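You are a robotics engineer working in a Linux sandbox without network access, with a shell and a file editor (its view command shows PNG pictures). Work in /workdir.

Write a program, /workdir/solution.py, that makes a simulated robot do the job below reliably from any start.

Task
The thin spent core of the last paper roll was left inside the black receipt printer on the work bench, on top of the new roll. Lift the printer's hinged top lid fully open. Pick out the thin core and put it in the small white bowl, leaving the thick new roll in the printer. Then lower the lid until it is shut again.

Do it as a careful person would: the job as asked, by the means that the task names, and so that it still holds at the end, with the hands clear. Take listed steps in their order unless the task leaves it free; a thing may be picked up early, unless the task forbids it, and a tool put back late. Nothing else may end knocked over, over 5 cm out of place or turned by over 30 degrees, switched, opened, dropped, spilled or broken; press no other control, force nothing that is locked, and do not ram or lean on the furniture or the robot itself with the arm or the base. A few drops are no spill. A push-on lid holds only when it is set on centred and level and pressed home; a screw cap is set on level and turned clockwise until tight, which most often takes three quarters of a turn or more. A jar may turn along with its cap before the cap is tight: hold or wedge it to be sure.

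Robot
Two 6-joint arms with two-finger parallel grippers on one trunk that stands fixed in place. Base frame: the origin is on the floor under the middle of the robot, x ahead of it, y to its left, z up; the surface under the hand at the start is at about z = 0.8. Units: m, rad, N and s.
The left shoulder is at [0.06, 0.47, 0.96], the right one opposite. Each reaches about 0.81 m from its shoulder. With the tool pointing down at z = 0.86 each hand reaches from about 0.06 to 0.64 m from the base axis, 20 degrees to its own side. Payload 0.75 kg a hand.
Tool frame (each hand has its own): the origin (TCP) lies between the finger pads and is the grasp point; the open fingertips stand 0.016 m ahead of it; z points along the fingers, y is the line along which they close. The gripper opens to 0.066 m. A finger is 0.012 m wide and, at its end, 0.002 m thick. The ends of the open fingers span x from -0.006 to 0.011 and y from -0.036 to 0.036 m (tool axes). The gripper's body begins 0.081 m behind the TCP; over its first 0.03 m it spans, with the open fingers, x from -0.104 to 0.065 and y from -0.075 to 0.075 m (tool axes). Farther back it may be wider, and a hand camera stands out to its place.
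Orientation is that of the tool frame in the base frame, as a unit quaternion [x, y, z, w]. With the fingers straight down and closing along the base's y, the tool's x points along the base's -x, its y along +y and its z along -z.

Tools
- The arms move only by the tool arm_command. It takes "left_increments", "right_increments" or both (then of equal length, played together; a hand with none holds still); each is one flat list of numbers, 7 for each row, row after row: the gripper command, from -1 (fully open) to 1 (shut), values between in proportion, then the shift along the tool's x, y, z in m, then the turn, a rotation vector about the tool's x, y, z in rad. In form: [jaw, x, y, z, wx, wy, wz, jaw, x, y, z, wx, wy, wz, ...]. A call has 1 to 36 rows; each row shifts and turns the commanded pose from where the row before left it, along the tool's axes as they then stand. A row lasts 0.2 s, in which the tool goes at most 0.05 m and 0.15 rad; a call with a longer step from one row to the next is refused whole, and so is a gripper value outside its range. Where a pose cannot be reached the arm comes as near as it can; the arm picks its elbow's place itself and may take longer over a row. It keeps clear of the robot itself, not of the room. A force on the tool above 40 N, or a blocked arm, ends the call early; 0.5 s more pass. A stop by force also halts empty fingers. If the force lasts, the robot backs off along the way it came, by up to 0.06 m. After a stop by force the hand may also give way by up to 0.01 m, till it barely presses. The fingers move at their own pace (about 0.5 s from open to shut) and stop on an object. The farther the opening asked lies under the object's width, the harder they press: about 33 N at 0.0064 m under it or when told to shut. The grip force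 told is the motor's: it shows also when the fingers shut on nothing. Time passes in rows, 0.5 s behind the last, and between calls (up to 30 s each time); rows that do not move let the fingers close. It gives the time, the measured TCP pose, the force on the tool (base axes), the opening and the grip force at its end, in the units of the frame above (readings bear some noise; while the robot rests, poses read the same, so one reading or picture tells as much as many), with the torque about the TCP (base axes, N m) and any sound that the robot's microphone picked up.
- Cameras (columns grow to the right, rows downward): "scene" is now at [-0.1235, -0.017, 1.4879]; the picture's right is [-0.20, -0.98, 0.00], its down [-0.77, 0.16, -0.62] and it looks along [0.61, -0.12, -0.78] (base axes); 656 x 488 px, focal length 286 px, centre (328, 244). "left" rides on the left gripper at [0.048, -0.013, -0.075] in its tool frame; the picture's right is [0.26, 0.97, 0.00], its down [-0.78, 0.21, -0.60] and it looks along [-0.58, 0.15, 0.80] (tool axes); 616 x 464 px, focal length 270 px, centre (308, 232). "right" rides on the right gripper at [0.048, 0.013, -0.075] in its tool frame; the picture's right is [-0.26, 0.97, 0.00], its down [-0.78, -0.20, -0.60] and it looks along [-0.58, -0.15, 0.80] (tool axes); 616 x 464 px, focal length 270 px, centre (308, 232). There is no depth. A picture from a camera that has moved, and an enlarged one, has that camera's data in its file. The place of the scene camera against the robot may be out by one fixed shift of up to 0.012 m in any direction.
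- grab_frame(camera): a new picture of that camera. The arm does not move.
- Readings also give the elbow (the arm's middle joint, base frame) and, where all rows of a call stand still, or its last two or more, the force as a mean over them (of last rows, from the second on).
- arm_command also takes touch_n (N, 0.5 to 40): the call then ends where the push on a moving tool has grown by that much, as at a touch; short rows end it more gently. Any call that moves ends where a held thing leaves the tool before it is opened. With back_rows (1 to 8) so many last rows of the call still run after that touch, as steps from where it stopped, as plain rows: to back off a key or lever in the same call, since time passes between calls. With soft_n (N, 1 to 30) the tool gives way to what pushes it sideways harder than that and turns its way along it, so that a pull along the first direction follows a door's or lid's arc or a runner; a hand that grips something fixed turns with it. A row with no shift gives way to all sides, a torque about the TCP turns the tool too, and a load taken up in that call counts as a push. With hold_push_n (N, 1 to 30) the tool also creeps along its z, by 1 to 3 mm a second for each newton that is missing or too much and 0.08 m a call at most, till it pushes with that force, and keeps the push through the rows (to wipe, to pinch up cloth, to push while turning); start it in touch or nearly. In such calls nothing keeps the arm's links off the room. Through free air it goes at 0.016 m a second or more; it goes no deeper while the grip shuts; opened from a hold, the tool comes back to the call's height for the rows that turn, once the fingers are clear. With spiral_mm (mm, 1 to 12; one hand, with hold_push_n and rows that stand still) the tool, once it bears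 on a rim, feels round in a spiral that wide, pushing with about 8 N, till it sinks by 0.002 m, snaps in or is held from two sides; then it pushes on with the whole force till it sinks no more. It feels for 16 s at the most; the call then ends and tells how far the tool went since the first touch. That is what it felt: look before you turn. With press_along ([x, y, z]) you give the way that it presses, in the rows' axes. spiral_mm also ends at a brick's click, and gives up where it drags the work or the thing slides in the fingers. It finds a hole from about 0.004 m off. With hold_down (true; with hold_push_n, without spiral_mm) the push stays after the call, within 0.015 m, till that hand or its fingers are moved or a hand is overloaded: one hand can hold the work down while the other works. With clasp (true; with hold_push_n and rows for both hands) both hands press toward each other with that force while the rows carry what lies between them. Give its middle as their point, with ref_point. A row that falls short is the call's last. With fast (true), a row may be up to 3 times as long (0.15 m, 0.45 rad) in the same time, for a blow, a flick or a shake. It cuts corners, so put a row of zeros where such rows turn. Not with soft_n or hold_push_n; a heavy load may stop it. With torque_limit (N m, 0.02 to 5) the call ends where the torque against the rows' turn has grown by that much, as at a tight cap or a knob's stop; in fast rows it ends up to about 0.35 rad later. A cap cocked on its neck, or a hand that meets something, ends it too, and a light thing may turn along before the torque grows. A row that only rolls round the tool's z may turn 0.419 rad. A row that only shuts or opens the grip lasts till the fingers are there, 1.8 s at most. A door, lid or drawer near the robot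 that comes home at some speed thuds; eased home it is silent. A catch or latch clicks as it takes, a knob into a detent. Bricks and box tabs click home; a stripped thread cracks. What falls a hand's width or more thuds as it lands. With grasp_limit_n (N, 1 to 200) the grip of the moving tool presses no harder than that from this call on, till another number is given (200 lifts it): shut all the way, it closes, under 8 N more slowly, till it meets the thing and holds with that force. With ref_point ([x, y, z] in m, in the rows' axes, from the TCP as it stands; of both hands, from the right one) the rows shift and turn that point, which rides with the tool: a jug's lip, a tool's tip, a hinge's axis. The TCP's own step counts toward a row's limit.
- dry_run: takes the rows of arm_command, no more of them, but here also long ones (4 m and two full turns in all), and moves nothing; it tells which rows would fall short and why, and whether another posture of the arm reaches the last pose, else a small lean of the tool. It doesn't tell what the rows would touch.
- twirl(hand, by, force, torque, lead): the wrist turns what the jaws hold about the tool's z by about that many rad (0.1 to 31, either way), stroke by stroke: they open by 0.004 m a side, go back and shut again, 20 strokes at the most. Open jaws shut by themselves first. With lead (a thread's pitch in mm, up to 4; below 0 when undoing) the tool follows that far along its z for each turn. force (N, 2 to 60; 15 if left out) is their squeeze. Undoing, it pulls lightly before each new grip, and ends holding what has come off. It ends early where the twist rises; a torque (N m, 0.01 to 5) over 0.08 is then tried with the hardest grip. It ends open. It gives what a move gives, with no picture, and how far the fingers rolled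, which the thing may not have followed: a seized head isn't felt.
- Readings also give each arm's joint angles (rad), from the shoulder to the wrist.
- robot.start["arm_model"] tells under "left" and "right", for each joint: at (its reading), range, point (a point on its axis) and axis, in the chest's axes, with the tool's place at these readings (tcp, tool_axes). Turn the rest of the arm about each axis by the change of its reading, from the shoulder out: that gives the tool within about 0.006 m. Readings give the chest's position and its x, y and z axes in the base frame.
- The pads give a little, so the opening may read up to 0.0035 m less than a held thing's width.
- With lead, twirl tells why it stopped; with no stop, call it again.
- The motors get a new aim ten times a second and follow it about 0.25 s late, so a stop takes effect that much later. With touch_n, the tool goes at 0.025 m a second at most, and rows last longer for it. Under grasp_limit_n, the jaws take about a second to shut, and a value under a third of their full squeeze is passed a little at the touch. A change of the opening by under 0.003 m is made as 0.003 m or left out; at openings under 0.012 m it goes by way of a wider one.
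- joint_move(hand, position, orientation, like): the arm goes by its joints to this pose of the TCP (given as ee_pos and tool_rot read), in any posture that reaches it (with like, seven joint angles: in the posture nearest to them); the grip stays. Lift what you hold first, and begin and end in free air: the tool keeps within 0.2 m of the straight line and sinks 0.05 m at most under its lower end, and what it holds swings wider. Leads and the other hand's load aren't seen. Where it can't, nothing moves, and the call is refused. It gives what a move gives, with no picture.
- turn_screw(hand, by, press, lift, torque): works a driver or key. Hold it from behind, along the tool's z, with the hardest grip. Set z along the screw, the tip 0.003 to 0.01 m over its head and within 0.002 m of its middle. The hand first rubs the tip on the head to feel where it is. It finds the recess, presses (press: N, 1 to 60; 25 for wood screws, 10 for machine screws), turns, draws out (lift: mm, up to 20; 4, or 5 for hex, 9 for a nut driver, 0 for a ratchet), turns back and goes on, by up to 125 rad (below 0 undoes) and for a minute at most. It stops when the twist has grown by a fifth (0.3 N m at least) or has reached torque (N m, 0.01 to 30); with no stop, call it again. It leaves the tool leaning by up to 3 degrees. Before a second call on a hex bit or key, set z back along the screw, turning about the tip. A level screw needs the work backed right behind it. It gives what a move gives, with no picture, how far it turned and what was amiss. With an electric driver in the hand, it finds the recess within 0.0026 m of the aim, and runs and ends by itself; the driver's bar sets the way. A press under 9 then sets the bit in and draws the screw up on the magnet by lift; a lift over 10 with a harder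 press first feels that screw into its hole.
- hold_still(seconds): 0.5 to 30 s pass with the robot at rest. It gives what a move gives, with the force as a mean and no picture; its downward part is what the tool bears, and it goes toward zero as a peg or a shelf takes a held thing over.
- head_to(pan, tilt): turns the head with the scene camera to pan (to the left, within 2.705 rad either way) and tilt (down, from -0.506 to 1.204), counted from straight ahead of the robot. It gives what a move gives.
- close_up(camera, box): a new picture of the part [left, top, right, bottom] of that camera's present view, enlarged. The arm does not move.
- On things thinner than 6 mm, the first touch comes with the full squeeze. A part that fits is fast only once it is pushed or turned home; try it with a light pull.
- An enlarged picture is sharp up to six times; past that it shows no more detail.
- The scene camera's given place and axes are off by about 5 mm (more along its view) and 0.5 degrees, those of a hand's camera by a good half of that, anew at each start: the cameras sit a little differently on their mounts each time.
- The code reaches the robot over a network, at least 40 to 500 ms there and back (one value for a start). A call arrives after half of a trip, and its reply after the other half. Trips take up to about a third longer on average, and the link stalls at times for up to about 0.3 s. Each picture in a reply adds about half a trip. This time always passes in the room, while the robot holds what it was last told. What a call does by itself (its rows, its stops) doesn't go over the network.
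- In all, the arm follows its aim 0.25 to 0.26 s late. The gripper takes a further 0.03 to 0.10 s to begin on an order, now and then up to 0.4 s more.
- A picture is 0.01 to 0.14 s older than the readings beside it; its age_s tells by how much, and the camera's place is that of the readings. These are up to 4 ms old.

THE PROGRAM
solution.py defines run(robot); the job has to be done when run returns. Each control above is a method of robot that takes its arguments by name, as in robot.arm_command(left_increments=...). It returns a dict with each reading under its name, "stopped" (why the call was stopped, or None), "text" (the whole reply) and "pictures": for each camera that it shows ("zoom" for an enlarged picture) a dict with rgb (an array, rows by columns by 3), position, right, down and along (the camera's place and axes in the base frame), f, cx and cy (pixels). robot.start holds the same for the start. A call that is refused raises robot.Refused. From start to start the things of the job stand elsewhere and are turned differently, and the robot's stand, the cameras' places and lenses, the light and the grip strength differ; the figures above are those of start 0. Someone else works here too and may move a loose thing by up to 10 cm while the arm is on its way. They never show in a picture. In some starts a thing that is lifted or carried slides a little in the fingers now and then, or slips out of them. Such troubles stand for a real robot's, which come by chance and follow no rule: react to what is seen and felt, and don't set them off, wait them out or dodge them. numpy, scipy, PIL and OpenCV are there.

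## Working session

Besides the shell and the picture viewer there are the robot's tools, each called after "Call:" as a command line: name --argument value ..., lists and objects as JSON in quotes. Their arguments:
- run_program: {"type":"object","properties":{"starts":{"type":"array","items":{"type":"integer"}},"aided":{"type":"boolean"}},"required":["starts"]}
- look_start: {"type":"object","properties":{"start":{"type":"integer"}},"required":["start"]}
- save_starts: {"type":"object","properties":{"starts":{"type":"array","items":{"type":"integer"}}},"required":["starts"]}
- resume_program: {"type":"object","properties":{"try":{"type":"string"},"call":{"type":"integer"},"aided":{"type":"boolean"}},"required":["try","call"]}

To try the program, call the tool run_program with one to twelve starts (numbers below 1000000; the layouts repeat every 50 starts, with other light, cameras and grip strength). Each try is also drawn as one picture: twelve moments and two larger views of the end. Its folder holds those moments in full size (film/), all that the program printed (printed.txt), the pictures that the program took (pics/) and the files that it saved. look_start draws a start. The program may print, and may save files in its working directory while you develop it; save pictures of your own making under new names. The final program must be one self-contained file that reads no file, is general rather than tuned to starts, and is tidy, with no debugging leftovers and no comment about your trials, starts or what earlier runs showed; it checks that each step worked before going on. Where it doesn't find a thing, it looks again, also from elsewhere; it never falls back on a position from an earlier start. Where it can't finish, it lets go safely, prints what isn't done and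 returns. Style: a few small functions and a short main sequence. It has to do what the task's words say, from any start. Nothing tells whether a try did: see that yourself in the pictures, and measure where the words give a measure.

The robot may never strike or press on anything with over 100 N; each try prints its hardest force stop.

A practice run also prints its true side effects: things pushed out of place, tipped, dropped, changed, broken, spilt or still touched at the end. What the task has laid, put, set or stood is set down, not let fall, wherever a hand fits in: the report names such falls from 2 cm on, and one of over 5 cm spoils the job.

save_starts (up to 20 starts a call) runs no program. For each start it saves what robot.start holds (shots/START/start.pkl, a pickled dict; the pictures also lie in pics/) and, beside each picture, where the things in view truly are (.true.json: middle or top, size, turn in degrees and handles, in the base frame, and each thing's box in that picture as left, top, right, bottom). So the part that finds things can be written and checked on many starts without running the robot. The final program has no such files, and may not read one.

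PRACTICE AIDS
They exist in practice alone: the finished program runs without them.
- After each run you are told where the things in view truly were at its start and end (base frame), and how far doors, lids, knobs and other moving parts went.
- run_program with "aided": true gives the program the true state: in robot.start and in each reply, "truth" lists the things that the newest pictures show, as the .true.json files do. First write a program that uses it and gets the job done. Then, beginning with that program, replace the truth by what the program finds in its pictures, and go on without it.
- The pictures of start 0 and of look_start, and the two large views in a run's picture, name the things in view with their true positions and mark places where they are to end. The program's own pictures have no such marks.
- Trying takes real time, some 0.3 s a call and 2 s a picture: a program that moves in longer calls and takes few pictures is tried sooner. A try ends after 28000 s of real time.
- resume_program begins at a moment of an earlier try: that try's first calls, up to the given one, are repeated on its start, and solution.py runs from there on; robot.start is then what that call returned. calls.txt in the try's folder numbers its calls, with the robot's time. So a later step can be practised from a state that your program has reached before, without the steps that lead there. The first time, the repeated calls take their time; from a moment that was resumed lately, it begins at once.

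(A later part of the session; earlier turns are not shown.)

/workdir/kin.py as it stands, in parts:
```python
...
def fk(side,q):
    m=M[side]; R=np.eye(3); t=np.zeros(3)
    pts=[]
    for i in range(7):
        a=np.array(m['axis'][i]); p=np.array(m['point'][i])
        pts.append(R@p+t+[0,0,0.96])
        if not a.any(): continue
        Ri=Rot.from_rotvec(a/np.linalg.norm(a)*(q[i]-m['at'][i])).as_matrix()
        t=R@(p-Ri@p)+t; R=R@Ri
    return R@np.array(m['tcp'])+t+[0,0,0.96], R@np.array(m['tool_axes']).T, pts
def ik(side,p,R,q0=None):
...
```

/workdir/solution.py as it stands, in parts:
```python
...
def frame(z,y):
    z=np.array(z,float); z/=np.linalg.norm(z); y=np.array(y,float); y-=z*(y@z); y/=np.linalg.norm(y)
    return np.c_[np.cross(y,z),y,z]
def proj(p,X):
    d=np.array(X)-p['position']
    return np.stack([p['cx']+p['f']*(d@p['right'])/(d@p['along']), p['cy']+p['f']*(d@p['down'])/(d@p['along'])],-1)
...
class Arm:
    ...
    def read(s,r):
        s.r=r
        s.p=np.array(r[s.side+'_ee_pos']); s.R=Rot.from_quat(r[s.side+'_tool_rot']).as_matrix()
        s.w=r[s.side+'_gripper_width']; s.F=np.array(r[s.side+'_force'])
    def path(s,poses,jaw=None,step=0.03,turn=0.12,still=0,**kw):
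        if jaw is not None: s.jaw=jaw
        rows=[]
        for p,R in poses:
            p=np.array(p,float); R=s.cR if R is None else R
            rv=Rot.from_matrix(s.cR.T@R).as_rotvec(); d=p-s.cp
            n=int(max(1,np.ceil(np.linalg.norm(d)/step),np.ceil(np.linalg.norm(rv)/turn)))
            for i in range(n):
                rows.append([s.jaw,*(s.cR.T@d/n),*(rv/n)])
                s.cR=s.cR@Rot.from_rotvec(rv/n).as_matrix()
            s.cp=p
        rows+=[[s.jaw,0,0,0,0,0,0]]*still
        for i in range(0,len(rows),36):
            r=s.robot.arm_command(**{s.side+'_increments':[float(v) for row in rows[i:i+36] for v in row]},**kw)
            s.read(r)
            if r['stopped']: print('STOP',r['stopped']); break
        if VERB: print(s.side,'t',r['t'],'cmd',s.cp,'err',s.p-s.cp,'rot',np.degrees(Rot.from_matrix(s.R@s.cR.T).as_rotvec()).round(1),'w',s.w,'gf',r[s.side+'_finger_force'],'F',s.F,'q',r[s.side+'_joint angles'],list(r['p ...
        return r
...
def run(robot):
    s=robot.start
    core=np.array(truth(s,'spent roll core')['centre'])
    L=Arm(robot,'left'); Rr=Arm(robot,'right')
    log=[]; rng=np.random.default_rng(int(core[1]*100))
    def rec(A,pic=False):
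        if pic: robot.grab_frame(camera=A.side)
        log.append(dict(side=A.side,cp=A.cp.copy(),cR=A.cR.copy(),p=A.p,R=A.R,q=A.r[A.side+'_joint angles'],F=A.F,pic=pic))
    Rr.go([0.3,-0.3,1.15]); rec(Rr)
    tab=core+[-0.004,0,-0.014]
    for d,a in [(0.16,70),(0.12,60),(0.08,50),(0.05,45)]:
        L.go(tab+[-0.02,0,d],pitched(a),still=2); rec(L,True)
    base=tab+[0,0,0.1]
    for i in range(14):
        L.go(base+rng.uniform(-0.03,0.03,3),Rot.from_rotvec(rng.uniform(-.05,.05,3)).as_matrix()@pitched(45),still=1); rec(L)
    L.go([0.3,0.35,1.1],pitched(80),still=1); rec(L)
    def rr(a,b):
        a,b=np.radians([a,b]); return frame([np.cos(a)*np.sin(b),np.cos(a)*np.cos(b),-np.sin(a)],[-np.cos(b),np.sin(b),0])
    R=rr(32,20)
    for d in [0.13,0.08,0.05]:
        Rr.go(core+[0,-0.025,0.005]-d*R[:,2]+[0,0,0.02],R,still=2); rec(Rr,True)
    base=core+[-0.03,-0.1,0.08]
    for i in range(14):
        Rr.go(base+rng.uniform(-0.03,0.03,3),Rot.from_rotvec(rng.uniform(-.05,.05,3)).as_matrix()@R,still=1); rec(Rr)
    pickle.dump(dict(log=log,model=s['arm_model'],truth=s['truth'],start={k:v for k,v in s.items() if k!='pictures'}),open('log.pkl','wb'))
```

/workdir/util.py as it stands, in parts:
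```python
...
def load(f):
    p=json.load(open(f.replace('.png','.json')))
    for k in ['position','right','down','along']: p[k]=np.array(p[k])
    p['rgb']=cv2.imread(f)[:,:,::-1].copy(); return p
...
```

View /workdir/v/a.png

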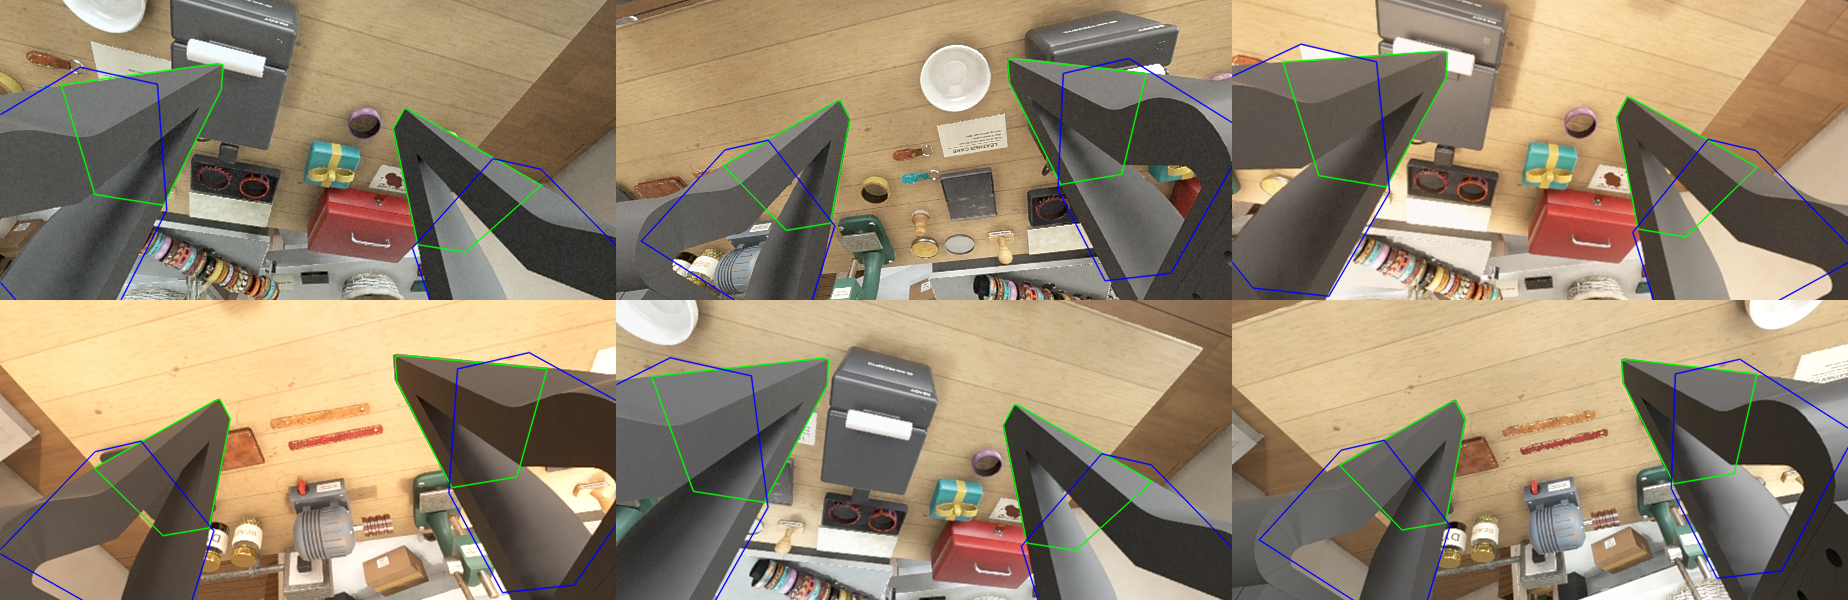

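```bash
cd /workdir
cat > mk.sh <<'E'
cd /workdir
if [ -z "$1" ]; then cp main.py solution.py; else cat main.py "$@" > solution.py; fi
python3 -m py_compile solution.py
E
cat > main.py <<'E'
"""Opens the receipt printer, puts the spent roll core in the white bowl and shuts the lid."""
import cv2
import numpy as np
from scipy.ndimage import map_coordinates
from scipy.spatial.transform import Rotation

BENCH = 0.8
OPEN = np.radians(95)
HINGE = np.array([0.095, 0, 0.102])
TAB = np.array([-0.054, 0, 0.1265])
TAB_WIDTH = 0.05
CORE_RADIUS = 0.011
FINGERTIP = np.array([0.004, 0, 0.013])
FULL_GAP = 0.066
UP = np.array([0, 0, 1.0])
inv = np.linalg.inv


class Trouble(Exception):
    """A step did not work."""


def pose(place=(0, 0, 0), turn=(0, 0, 0)):
    """A 4 x 4 transform from a position and a rotation vector or matrix."""
    T = np.eye(4)
    T[:3, :3] = turn if np.ndim(turn) == 2 else Rotation.from_rotvec(turn).as_matrix()
    T[:3, 3] = place
    return T


def moved(T, points):
    return np.asarray(points) @ T[:3, :3].T + T[:3, 3]


def turn_of(T):
    return Rotation.from_matrix(T[:3, :3]).as_rotvec()


def between(A, B, step):
    """Evenly spaced poses after A up to B, at most step (m) and 4 * step (rad) apart."""
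    D = inv(A) @ B
    n = int(max(np.linalg.norm(D[:3, 3]) / step, np.linalg.norm(turn_of(D)) / step / 4)) + 1
    return [A @ pose(D[:3, 3] * k / n, turn_of(D) * k / n) for k in range(1, n + 1)]


def pointing(pitch):
    """The tool's orientation with the fingers along +x, pitched down by so many degrees."""
    return pose(turn=(0, np.radians(90 + pitch), 0))


def heading(angle):
    return pose(turn=(0, 0, angle))


def block(low, high, radius, upright=False):
    """Hull points of a box with rounded edges (upright: only the vertical ones)."""
    arc = np.radians([0, 30, 60, 90])
    corner = np.array([[np.cos(a) * np.cos(b), np.sin(a) * np.cos(b), 1 if upright else np.sin(b)]
                       for a in arc for b in ([0] if upright else arc)])
    middle, half = np.add(low, high) / 2, np.subtract(high, low) / 2
    return np.vstack([middle + (half + radius * (corner - 1)) * (i, j, k)
                      for i in (-1, 1) for j in (-1, 1) for k in (-1, 1)])


def circle(radius, z, n=32):
    a = np.linspace(0, 2 * np.pi, n, endpoint=False)
    return np.c_[radius * np.cos(a), radius * np.sin(a), np.full(n, z)]


def lid_turn(angle):
    return pose(HINGE, (0, angle, 0)) @ pose(-HINGE)


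BODY = [block((-0.095, -0.07, 0.004), (0.095, 0.07, 0.1), 0.012, upright=True),
        block((-0.094, -0.069, 0.1), (-0.048, 0.069, 0.122), 0.005)]
LID = [block((-0.045, -0.0697, 0.102), (0.094, 0.0697, 0.122), 0.005),
       block((-0.062, -0.025, 0.124), (-0.022, 0.025, 0.129), 0.001)]
BOWL = np.vstack([circle(r, z) for r, z in ((0.054, 0.04), (0.054, 0.037), (0.047, 0.02), (0.027, 0))])
CORE = np.vstack([circle(CORE_RADIUS, z) for z in (-0.04, 0.04)])[:, [2, 0, 1]]


def printer_shape(T, angle):
    return [moved(T, p) for p in BODY] + [moved(T @ lid_turn(angle), p) for p in LID]


def finger_shape(gap):
    """Both fingers' tapered ends, then their roots, in the tool's frame."""
    def section(z, xs, ys):
        return [(x, gap / 2 + y, z) for x in xs for y in ys]
    waist = section(-0.024, (-0.015, 0.0164), (0.0038, 0.02))
    end = np.array(section(0.016, (-0.001, 0.0085), (0, 0.002)) + waist)
    root = np.array(section(-0.07, (-0.035, 0.025), (0.004, 0.04)) + waist)
    return [end, end * (1, -1, 1), root, root * (1, -1, 1)]


class Picture:
    def __init__(self, data):
        self.camera = pose(data["position"], np.c_[data["right"], data["down"], data["along"]])
        self.focus, self.centre = data["f"], np.array([data["cx"], data["cy"]])
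        rgb = cv2.GaussianBlur(data["rgb"].astype(np.float32), (0, 0), 0.7)
        high, low = rgb.max(2), rgb.min(2)
        self.size = np.array(high.shape[::-1])
        self.colour = (high - low) / (high + 20)
        self.black = -np.log(high + 10) - 2 * self.colour
        self.white = np.log(low + 30) - self.colour

    def project(self, points):
        p = moved(inv(self.camera), points)
        return self.centre + self.focus * p[..., :2] / np.maximum(p[..., 2:], 0.005)

    def sample(self, tone, pixels):
        return map_coordinates(getattr(self, tone), [pixels[..., 1], pixels[..., 0]], order=1, mode="nearest")

    def mask(self, parts):
        mask = np.zeros(self.size[::-1], np.uint8)
        for part in parts:
            hull = cv2.convexHull(np.int32(self.project(part).clip(-8000, 8000) * 16))
            cv2.fillConvexPoly(mask, hull, 1, shift=4)
        return mask

    def outline(self, parts, hidden):
        """Samples of the visible outline: two point indices, the blend between them, the outward normal."""
        covered = self.mask(parts) | cv2.dilate(self.mask(hidden), np.ones((11, 11), np.uint8))
        found, first = [], 0
        for part in parts:
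            px = self.project(part)
            a = cv2.convexHull(np.float32(px), returnPoints=False)[:, 0]
            b = np.roll(a, -1)
            length = np.linalg.norm(px[b] - px[a], axis=1) + 1e-9
            run = np.r_[0, np.cumsum(length)]
            s = np.arange(0, run[-1], 4)
            k = np.searchsorted(run, s, "right") - 1
            blend, side = ((s - run[k]) / length[k])[:, None], (px[b] - px[a])[k]
            normal = side[:, ::-1] * (1, -1) / length[k, None]
            at = px[a[k]] + blend * side
            u, v = np.int32((at + 3 * normal).clip(0, self.size - 1) + 0.5).T
            keep = (at > 4).all(1) & (at < self.size - 5).all(1) & (covered[v, u] == 0)
            found.append([column[keep] for column in (a[k] + first, b[k] + first, blend, normal)])
            first += len(part)
        return [np.concatenate(column) for column in zip(*found)]

    def edges(self, tone, at, normal, reach):
        """Offsets and strengths of the four strongest falls of the tone along each normal."""
        s = np.arange(-reach - 2, reach + 2.1, 0.5)
        line = self.sample(tone, at[:, None] + s[:, None] * normal[:, None])
        fall, s = line[:, :-7] - line[:, 7:], s[:-7] + 1.75
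        before, peak, after = fall[:, :-2], fall[:, 1:-1], fall[:, 2:]
        offset = s[1:-1] + 0.25 * (before - after) / np.minimum(before + after - 2 * peak, -1e-6)
        strength = np.maximum(peak, 0) * ((peak >= before) & (peak > after))
        best = np.argsort(-strength, 1)[:, :4]
        return np.take_along_axis(offset, best, 1), np.tanh(np.take_along_axis(strength, best, 1) / 0.4) ** 2

    def fit(self, tone, shape, sigma, hidden=(), reach=60):
        """The x near 0 (spread: sigma) that lays shape(x) on the picture's edges, and the share that matches."""
        sigma, z, rng = np.array(sigma), np.zeros(len(sigma)), np.random.default_rng(0)
        for window, spread, fine in ((reach, 1.2, 3), (reach * 0.6, 0.7, 1.5), (reach * 0.3, 0.3, 1), (4, 0, 0.8)):
            a, b, blend, normal = self.outline(shape(z * sigma), hidden)
            if len(a) < 12:
                return z * sigma, 0.0
            points = [self.project(np.vstack(shape((z + e) * sigma))) for e in np.eye(len(z) + 1, len(z), -1) / 100]
            at, *nudged = [p[a] + blend * (p[b] - p[a]) for p in points]
            J = 100 * ((np.array(nudged) - at) * normal).sum(2)
            offset, strength = self.edges(tone, at, normal, window)
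            tries = spread * np.vstack([0 * z, rng.standard_normal((60, len(z)))])
            for scale in np.geomspace(max(window / 6, fine), fine, 9):
                miss = offset - (tries @ J)[..., None]
                weight = strength / (1 + (miss / scale / 2) ** 2) ** 2
                miss, weight = np.take_along_axis(miss, weight.argmax(2)[..., None], 2), weight.max(2)
                JW = J * weight[:, None] / (3 * scale) ** 2
                tries += np.linalg.solve(JW @ J.T + np.eye(len(z)), JW @ miss - (z + tries)[..., None])[..., 0]
            best = (weight.mean(1) - 0.004 * ((z + tries) ** 2).sum(1)).argmax()
            z = z + tries[best]
        return z * sigma, weight[best].mean()

    def search(self, tone, inside, around, places, yaws):
        """Up to three distinct poses at which the inside points stand out most from those around."""
        scores = []
        for yaw in yaws:
            inner, outer = (self.sample(tone, self.project(places[:, None] + moved(heading(yaw), p)))
                            for p in (inside, around))
            scores.append(np.percentile(inner, 25, axis=1) - np.percentile(outer, 70, axis=1))
        score, yaw, found = np.max(scores, 0), np.take(yaws, np.argmax(scores, 0)), []
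        while len(found) < 3 and score.max() > 0.15:
            k = score.argmax()
            found.append(pose(places[k], (0, 0, yaw[k])))
            score[np.linalg.norm(places - places[k], axis=1) < 0.07] = 0
        return found


def grid(xs, ys, z, step):
    return np.array([(x, y, z) for x in np.arange(*xs, step) for y in np.arange(*ys, step)])


def work_area(z, step):
    return grid((0.15, 0.7), (-0.55, 0.55), z, step)


class Head:
    """The scene camera. Its frame, lifted so that the bench lies at BENCH, is the world frame."""

    def __init__(self, robot):
        self.robot, self.lift, self.wide = robot, 0.0, None

    def picture(self, data):
        picture = Picture(data)
        picture.camera[2, 3] += self.lift
        return picture

    def look(self):
        self.wide = self.picture(self.robot.grab_frame(camera="scene")["pictures"]["scene"])
        return self.wide

    def zoom(self, parts):
        px = self.wide.project(np.vstack(parts))
        middle, half = (px.min(0) + px.max(0)) / 2, np.maximum(np.ptp(px, axis=0) / 2 + 14, 45)
        box = np.r_[np.maximum(middle - half, 0), np.minimum(middle + half, self.wide.size)]
        return self.picture(self.robot.close_up(camera="scene", box=[int(v) for v in box])["pictures"]["zoom"])

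    def refine(self, guesses, tone, shape, sigma, enough):
        """The first guess whose outline, shifted and turned a little, fits an enlarged picture."""
        for T in guesses:
            def placed(x):
                return pose(x[:3]) @ T @ heading(x[3])
            x, share = self.zoom(shape(T)).fit(tone, lambda x: shape(placed(x)), sigma, reach=40)
            if share > enough:
                return placed(x)
        return None

    def find_printer(self):
        inside = np.vstack([grid((-0.02, 0.09), (-0.05, 0.06), 0.122, 0.025),
                            [(-0.095, y, z) for y in (-0.05, 0, 0.05) for z in (0.02, 0.05, 0.08)]])
        around = np.array([(x, y, 0.122) for x in (-0.08, -0.03, 0.02, 0.07) for y in (-0.11, 0.11)]
                          + [(-0.12, y, 0) for y in (-0.06, -0.02, 0.02, 0.06)])
        guesses = self.look().search("black", inside, around, work_area(BENCH, 0.012), np.radians([-30, -15, 0, 15, 30]))
        T = self.refine(guesses, "black", lambda T: printer_shape(T, 0), (0.015, 0.015, 0.008, 0.15), 0.45)
        if T is not None:
            self.lift += BENCH - T[2, 3]
            T[2, 3] = BENCH
        return T

    def lid_angle(self, printer, expected):
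        """The printer's pose and its lid's angle, measured near where they should be; None if they are not."""
        self.look()
        def placed(x):
            return printer @ pose((x[0], x[1], 0), (0, 0, x[2])), expected + x[3]
        picture = self.zoom(printer_shape(printer, expected))
        x, share = picture.fit("black", lambda x: printer_shape(*placed(x)), (0.008, 0.008, 0.05, 0.1), reach=40)
        return placed(x) if share > 0.45 else None

    def find_bowl(self):
        inside = np.vstack([circle(0.042, 0.04, 12), circle(0.02, 0.04, 6)])
        guesses = self.look().search("white", inside, circle(0.072, 0.035, 16), work_area(BENCH, 0.008), [0])
        return self.refine(guesses, "white", lambda T: [moved(T, BOWL)], (0.01, 0.01, 0.001, 0.001), 0.45)

    def find_core(self, printer):
        inside = np.array([(x, 0, 0) for x in np.linspace(-0.032, 0.032, 7)])
        around = np.array([(x, y, 0) for x in (-0.03, 0, 0.03) for y in (-0.022, 0.022)] + [(-0.055, 0, 0), (0.055, 0, 0)])
        top = moved(printer, grid((-0.095, 0.1), (-0.07, 0.075), 0.137, 0.005))
        bench = work_area(BENCH + CORE_RADIUS, 0.006)
        picture = self.look()
        u, v = np.int32(picture.project(bench).clip(0, picture.size - 1)).T
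        bench = bench[picture.mask(printer_shape(printer, 0))[v, u] == 0]
        guesses = picture.search("white", inside, around, np.vstack([top, bench]), np.radians(np.arange(0, 180, 15)))
        return self.refine(guesses, "white", lambda T: [moved(T, CORE)], (0.006, 0.006, 0.003, 0.2), 0.5)


class Arm:
    """One arm, moved in the world frame: its readings are corrected by what its own camera sees."""

    def __init__(self, robot, side):
        self.robot, self.side, start = robot, side, robot.start
        self.model = {key: np.array(value, float) for key, value in start["arm_model"][side].items()}
        self.chest = pose(start["chest position"], np.transpose(start["chest axes"]))
        self.read(start)
        self.command, self.gap = self.reading, FULL_GAP
        self.mount = inv(self.reading) @ Picture(start["pictures"][side]).camera
        self.shift, self.twist = np.zeros(3), np.eye(4)
        self.lag = np.array([[-0.002, -0.024, 0, -0.01, -0.004, -0.006, -0.003], [0.002, 0.01, 0, 0.005, 0.002, 0.004, 0.003]])
        self.way = np.zeros(7, int)

    def read(self, reply):
        self.reading = pose(reply[self.side + "_ee_pos"], Rotation.from_quat(reply[self.side + "_tool_rot"]).as_matrix())
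        self.width = reply[self.side + "_gripper_width"]
        self.joints = self.solve(self.reading, reply[self.side + "_joint angles"])

    @property
    def tool(self):
        return pose(self.shift) @ self.reading @ self.twist

    def as_read(self, T):
        return pose(-self.shift) @ T @ self.twist.T

    def forward(self, joints):
        """The tool's pose at these joint angles, and its Jacobian."""
        m, T, axes, points = self.model, self.chest, [], []
        turns = Rotation.from_rotvec(m["axis"] * (joints - m["at"])[:, None]).as_matrix()
        for axis, point, R in zip(m["axis"], m["point"], turns):
            axes.append(T[:3, :3] @ axis)
            points.append(moved(T, point))
            T = T @ pose(point - R @ point, R)
        T = T @ pose(m["tcp"], Rotation.from_matrix(m["tool_axes"].T).as_matrix())
        return T, np.c_[np.cross(axes, T[:3, 3] - points), axes].T

    def solve(self, T, joints):
        """The joint angles near the given ones that come nearest to the pose T (as read)."""
        joints = np.array(joints, float)
        for _ in range(40):
            now, J = self.forward(joints)
            error = np.r_[T[:3, 3] - now[:3, 3], turn_of(T @ inv(now))]
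            if np.abs(error).max() < 5e-5:
                break
            change = J.T @ np.linalg.solve(J @ J.T + 1e-4 * np.eye(6), error)
            joints = np.clip(joints + change / max(1, np.abs(change).max() / 0.3), *self.model["range"].T)
        return joints

    def reaches(self, *poses):
        """Whether all poses are within easy reach: elbow and wrist bent, no joint at its end."""
        joints = np.array([0.8, 0.4, 0, 1.2, 0, 1.0, 0])
        for T in map(self.as_read, poses):
            joints = self.solve(T, joints)
            if (np.abs(self.forward(joints)[0] - T).max() > 0.002 or joints[3] < 0.55 or joints[5] < 0.25
                    or np.abs(joints[4::2]).max() > 2.6):
                return False
        return True

    def play(self, rows, **options):
        """Sends rows of increments; False if the robot stopped them."""
        for first in range(0, len(rows), 36):
            flat = [float(v) for row in rows[first:first + 36] for v in (1 - 2 * self.gap / FULL_GAP, *row)]
            reply = self.robot.arm_command(**{self.side + "_increments": flat}, **options)
            self.read(reply)
            if reply["stopped"]:
                self.command = self.reading
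                return False
        return True

    def follow(self, poses, step=0.025, free=True):
        """Moves through the poses. Each joint is aimed ahead by its friction's lag, which free moves measure."""
        rows, here, joints, turned_at = [], self.reading, self.joints, self.joints
        for target in map(self.as_read, poses):
            for here in between(here, target, step):
                joints = self.solve(here, joints)
                moving = np.abs(joints - turned_at) > 0.002
                self.way = np.where(moving, joints > turned_at, self.way)
                turned_at = np.where(moving, joints, turned_at)
                aim = joints + self.lag[self.way, range(7)]
                for T in between(self.command, self.forward(aim)[0], 0.036):
                    D, self.command = inv(self.command) @ T, T
                    rows.append([*D[:3, 3], *turn_of(D)])
        done = self.play(rows + [[0] * 6])
        if done and free:
            self.lag[self.way, range(7)] = np.clip(aim - self.joints, -0.06, 0.04)
        return done

    def go(self, *poses, step=0.025, within=0.01):
        """Moves through free air and corrects until the tool rests near the last pose."""
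        for _ in range(4):
            if not self.follow(poses, step):
                raise Trouble(f"the {self.side} arm was stopped on its way")
            if np.linalg.norm(self.tool[:3, 3] - poses[-1][:3, 3]) < within:
                return
            poses, step = poses[-1:], 0.005

    def grip(self, gap, force=200):
        self.gap = gap
        self.play([[0] * 6] * 2, grasp_limit_n=force)

    def holds(self, width):
        return self.gap == 0 and abs(self.width - width) < 0.004

    def picture(self):
        """A new picture of the hand's camera, in the tool's frame."""
        picture = Picture(self.robot.grab_frame(camera=self.side)["pictures"][self.side])
        picture.camera = self.mount
        return picture

    def find_fingers(self):
        """Corrects the camera's place on the hand by where it sees the fingertips."""
        fingers = finger_shape(self.width)
        x, share = self.picture().fit("black", lambda x: [f + x for f in fingers[:2]], [0.003] * 3, fingers[2:], 30)
        if share > 0.4:
            self.mount = pose(-x) @ self.mount
        return share > 0.4

    def sight(self, tone, parts, doubt, hidden=()):
        """Corrects the tool's pose by a picture of parts whose place is known; False if they are not there."""
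        def shape(x):
            return [moved(inv(pose(x[:3]) @ self.tool @ pose(turn=x[3:])), p) for p in parts]
        sigma = [doubt] * 3 + [4 * doubt] * 3
        x, share = self.picture().fit(tone, shape, sigma, finger_shape(self.width) + list(hidden), 30 + 4000 * doubt)
        if share > 0.4:
            self.shift, self.twist = self.shift + x[:3], self.twist @ pose(turn=x[3:])
        return share > 0.4

    def park(self):
        sign = 1 if self.side == "left" else -1
        self.go(pose((0.3, 0.44 * sign, 1.1)) @ heading(-0.1 * sign) @ pointing(80), step=0.035, within=0.05)


def core_grasps(arm, core):
    """Tool poses that take the core across its axis, the steepest first."""
    for pitch in (90, 70, 55, 45, 36, 30, 25):
        for skew in (0, 8, -8, 16, -16):
            for end in (0, np.pi):
                along = core @ heading(end) @ pose((-0.02 if pitch < 50 else -0.008, 0, 0.003))
                T = along @ pose(turn=(np.radians(skew) / 2, 0, np.radians(skew) * 0.8)) @ pointing(pitch) @ pose((-0.004, 0, -0.005))
                if arm.reaches(T, pose(0.04 * UP) @ T @ pose((0, 0, -0.03))):
                    return T
    return None


def take_core(arm, core):
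    grasp = core_grasps(arm, core)
    level = -grasp[:3, 2] * (1, 1, 0)
    arm.gap = 0.05
    far = pose(0.02 * UP + 0.05 * level) @ grasp @ pose((0, 0, -0.06))
    arm.go(pose(0.05 * UP) @ far, far)
    for stand, doubt in ((None, 0.012), (pose(0.012 * UP) @ grasp @ pose((0, 0, -0.035)), 0.005)):
        if stand is not None:
            arm.go(stand, step=0.012, within=0.003)
        if not arm.sight("white", [moved(core, CORE)], doubt):
            raise Trouble("the hand's camera does not see the core")
    arm.go(pose(0.012 * UP) @ grasp @ pose((0, 0, -0.008)), step=0.008, within=0.002)
    arm.follow([grasp], step=0.004, free=False)
    arm.grip(0, 12)
    held = inv(arm.tool) @ core
    arm.go(pose(0.035 * UP) @ grasp @ pose((0, 0, -0.01)), step=0.008)
    if not arm.holds(2 * CORE_RADIUS):
        raise Trouble("the core is not in the fingers")
    return held


def tab_pose(printer, angle, tab=TAB):
    return printer @ pose(moved(lid_turn(angle), tab)) @ pointing(35) @ pose(-FINGERTIP)


def pinch_tab(arm, printer, angle):
    target, shut = tab_pose(printer, angle), angle < 0.5
    arm.gap = FULL_GAP
    stands = [((-0.11, 0, 0.06), 0.012), ((-0.035, 0, 0.03), 0.004)] if shut else [((-0.12, 0, 0), 0.008), ((-0.045, 0, 0.0), 0.004)]
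    for offset, doubt in stands:
        arm.go(pose(printer[:3, :3] @ offset) @ target, within=0.005)
        if not arm.sight("black", printer_shape(printer, angle), doubt):
            raise Trouble("the hand's camera does not see the printer")
    away = printer[:3, :3] @ ((0, 0, 1) if shut else (-1, 0, 0))
    arm.go(pose(0.012 * away) @ target, step=0.008, within=0.002)
    if shut:
        arm.follow([pose(-0.004 * away) @ target], step=0.004, free=False)
    else:
        arm.go(target, step=0.004, within=0.002)
    arm.grip(0, 20)
    if not arm.holds(TAB_WIDTH):
        raise Trouble("the lid's tab is not in the fingers")


def swing_lid(arm, printer, start, end):
    for part in np.array_split(np.linspace(start, end, 40), 4):
        arm.follow([tab_pose(printer, a) for a in part], step=0.012, free=False)
        if not arm.holds(TAB_WIDTH):
            raise Trouble("the lid's tab slipped from the fingers")
    arm.grip(FULL_GAP)


def put_in_bowl(arm, held, bowl):
    toward = bowl[:3, 3] - moved(arm.chest, arm.model["point"][0])
    slope = np.degrees(np.arccos(abs(held[2, 0])))
    T = heading(np.arctan2(toward[1], toward[0])) @ pointing(min(slope + 22, 85))
    low = moved(T @ held, CORE)[:, 2].min()
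    T = pose(bowl[:3, 3] + 0.014 * UP - (T @ held)[:3, 3] * (1, 1, 0) - low * UP) @ T
    level = -T[:3, 2] * (1, 1, 0)
    arm.go(pose(0.06 * UP + 0.05 * level / np.linalg.norm(level)) @ T)
    if not arm.sight("white", [moved(bowl, BOWL)], 0.008, [moved(held, CORE)]):
        raise Trouble("the hand's camera does not see the bowl")
    arm.go(pose(0.035 * UP) @ T, step=0.01, within=0.003)
    arm.follow([T], step=0.005, free=False)
    arm.grip(0.034)
    arm.go(pose(0.07 * UP + 0.04 * level / np.linalg.norm(level)) @ T, step=0.01)


def run(robot):
    head, left, right = Head(robot), Arm(robot, "left"), Arm(robot, "right")
    for arm in (left, right):
        arm.park()
        arm.find_fingers()
    printer = head.find_printer()
    bowl = head.find_bowl()
    core = head.find_core(printer)
    held = take_core(right, core)
    right.go(pose((0, -0.12, 0)) @ right.tool, pose((-0.05, -0.35, -0.04)) @ right.tool)
    pinch_tab(left, printer, 0)
    swing_lid(left, printer, 0, OPEN - 0.04)
    left.go(pose((-0.12, 0, 0.02)) @ left.tool)
    left.park()
    printer, angle = head.lid_angle(printer, OPEN)
    put_in_bowl(right, held, bowl)
    right.picture()
    right.park()
    pinch_tab(left, printer, OPEN)
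    swing_lid(left, printer, OPEN, -0.02)
    left.go(pose((-0.04, 0, 0.06)) @ left.tool)
    left.park()
    printer, angle = head.lid_angle(printer, 0)
    head.zoom([moved(bowl, BOWL)])
E
cat > dev.py <<'E'

# ---------------- development wrapper ----------------
np.set_printoptions(precision=4,suppress=True,linewidth=170)
import sys as _sys, pickle as _pk, traceback as _tb
_n=[0]; _T={}; _log=open('dev.txt','w')
def _p(*a): print(*a,file=_log,flush=True)
_init=Picture.__init__
def _init2(self,data): _init(self,data); self.rgb=data['rgb']
Picture.__init__=_init2
_fit=Picture.fit
def _fit2(self,tone,shape,sigma,hidden=(),reach=60):
    x,q=_fit(self,tone,shape,sigma,hidden,reach); _n[0]+=1
    who=_sys._getframe(1).f_code.co_name+'<'+_sys._getframe(2).f_code.co_name
    _p(f'  FIT {_n[0]} {who} {tone} share {q:.2f} x',(x*1000).round(1))
    im=(255*(self.rgb[:,:,::-1]/255.)**.75).astype(np.uint8).copy()
    for ps,c in ((shape(0*x),(0,0,255)),(hidden,(255,0,0)),(shape(x),(0,255,0))):
        for p in ps: cv2.polylines(im,[cv2.convexHull(np.int32(self.project(p).clip(-8000,8000)*16))],True,c,1,cv2.LINE_AA,4)
    cv2.putText(im,f'{_n[0]} {who} {q:.2f}',(3,30),0,.6,(0,255,255),2)
    cv2.imwrite(f'fit{_n[0]:02d}.jpg',im)
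    _pk.dump(dict(rgb=cv2.imencode('.png',self.rgb)[1],camera=self.camera,f=self.focus,c=self.centre,tone=tone,parts=shape(x),parts0=shape(0*x),hidden=list(hidden),who=who,q=q),open(f'fit{_n[0]:02d}.pkl','wb'))
    return x,q
Picture.fit=_fit2
_follow=Arm.follow
def _follow2(self,poses,*a,**k):
    r=_follow(self,poses,*a,**k); f=_sys._getframe(1)
    while f.f_code.co_name in('go','park'): f=f.f_back
    _p(f'{self.side[0]} {f.f_code.co_name[:12]:12s} t{_T["r"]["t"]:.0f} to',poses[-1][:3,3].round(3),'err',((self.tool-poses[-1])[:3,3]*1000).round(1),'rot',np.degrees(turn_of(self.tool@inv(poses[-1]))).round(1),'w',self.width,'F',np.round(_T['r'][self.side+'_force']),'q',self.joints[[1,3,4,5]].round(2))
    if WATCH and f.f_code.co_name in WATCH: self.picture()
    return r
Arm.follow=_follow2
WATCH=[]
class _Robot:
    def __init__(s,r): s._r=r; s.start=r.start; s.Refused=r.Refused
    def __getattr__(s,name):
        def call(**k):
            r=getattr(s._r,name)(**k)
            if 't' in r: _T['r']=r
            if r['stopped']: _p('STOPPED',r['stopped'])
            if 'grasp_limit_n' in k: _p('   grip',[(r[h+'_gripper_width'],r[h+'_finger_force']) for h in('left','right')])
            for l in r['text'].split('\n'):
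                if any(w in l for w in('sound','heard','thud','click','short')): _p('   TEXT',l)
            for t in r.get('truth',[]):
                if t['name'] in('spent roll core','small bowl','receipt printer','receipt printer paper lid','till roll'):
                    v=(t['centre'],t.get('yaw'),t.get('tilt')) if 'now' not in t else t['now']
                    if _T.get(t['name'])!=v: _T[t['name']]=v; _p('      TRUE',t['name'][-10:],v)
            return r
        return call
def _wrap(cls,name):
    f=getattr(cls,name)
    def g(*a,**k):
        r=f(*a,**k); T=r[0] if isinstance(r,tuple) else r
        _p('  ',name,None if T is None else (T[:3,3],np.degrees(turn_of(T)[2]).round(1)),np.degrees(r[1]).round(1) if isinstance(r,tuple) else '')
        return r
    setattr(cls,name,g)
for _m in ['find_printer','find_bowl','find_core','lid_angle']: _wrap(Head,_m)
_run=run
def run(robot):
    try: _run(_Robot(robot))
    except Exception: _p(_tb.format_exc()); print(_tb.format_exc()[-300:])
E
cat > fits.sh <<'E'
# fits.sh rundir ncols n1 n2 ...
cd /workdir; d=$1; c=$2; shift; shift; fs=""
for n in "$@"; do if [ -f runs/$d/pics/$n.png ]; then fs="$fs runs/$d/pics/$n.png"; else fs="$fs runs/$d/fit$(printf %02d $n).jpg"; fi; done
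python3 mont.py $c $fs
E
cat > mont.py <<'E'
import sys
from PIL import Image, ImageDraw
fs=sys.argv[2:]; n=int(sys.argv[1])
w,h=(480,360) if n>=4 else (616,464)
W=Image.new('RGB',(w*min(n,len(fs)),h*((len(fs)+n-1)//n)))
for i,f in enumerate(fs):
    m=Image.open(f).convert('RGB'); m.thumbnail((w,h),Image.LANCZOS)
    ImageDraw.Draw(m).text((3,3),f.split('/')[1]+' '+f.split('/')[-1],fill=(255,255,0))
    W.paste(m,((i%n)*w,(i//n)*h))
W.save('/workdir/v/a.png')
E
echo "WATCH=['swing_lid','pinch_tab','take_core','put_in_bowl']" > w.py; bash mk.sh dev.py w.py
python3 - <<'E'
import pickle,time,numpy as np,sys
sys.path.insert(0,'/workdir')
from main import *
np.set_printoptions(precision=3,suppress=True)
class R: start=pickle.load(open('shots/1/start.pkl','rb'))
r=Arm(R,'right'); l=Arm(R,'left')
for x in (.4,.45):
    for y in (.1,.15,.2):
        t=time.time(); T=core_grasps(r,pose((x,y,.94),(0,0,np.pi/2)))
        print(x,y,None if T is None else (T[:3,2],T[:3,1],r.solve(T,r.joints)),time.time()-t,l.reaches(*[tab_pose(pose((x+.05,y,.8)),a) for a in np.linspace(0,OPEN,6)]))
E
```

```text
0.4 0.1 (array([ 0.   ,  0.574, -0.819]), array([-1.,  0.,  0.]), array([ 0.922,  0.834,  0.   ,  0.752,  0.403,  1.083, -0.754])) 1.0862174034118652 True
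0.4 0.15 (array([ 0.   ,  0.707, -0.707]), array([-1.,  0.,  0.]), array([ 0.932,  0.89 ,  0.   ,  0.721,  0.552,  0.933, -0.836])) 1.7408478260040283 True
0.4 0.2 (array([ 0.131,  0.802, -0.583]), array([-0.991,  0.111, -0.07 ]), array([ 1.001,  0.964,  0.   ,  0.662,  0.537,  0.682, -0.767])) 1.932502269744873 True
0.45 0.1 (array([ 0.24 ,  0.547, -0.802]), array([-0.965,  0.221, -0.138]), array([ 0.926,  0.868,  0.   ,  0.7  ,  0.168,  0.955, -0.519])) 0.8621070384979248 True
0.45 0.15 (array([ 0.254,  0.679, -0.689]), array([-0.965,  0.221, -0.138]), array([ 0.941,  0.915,  0.   ,  0.685,  0.283,  0.771, -0.588])) 1.1587560176849365 True
0.45 0.2 (array([ 0.26 ,  0.837, -0.482]), array([-0.965,  0.221, -0.138]), array([ 0.96 ,  1.025,  0.   ,  0.611,  0.558,  0.527, -0.807])) 1.9777581691741943 True
```

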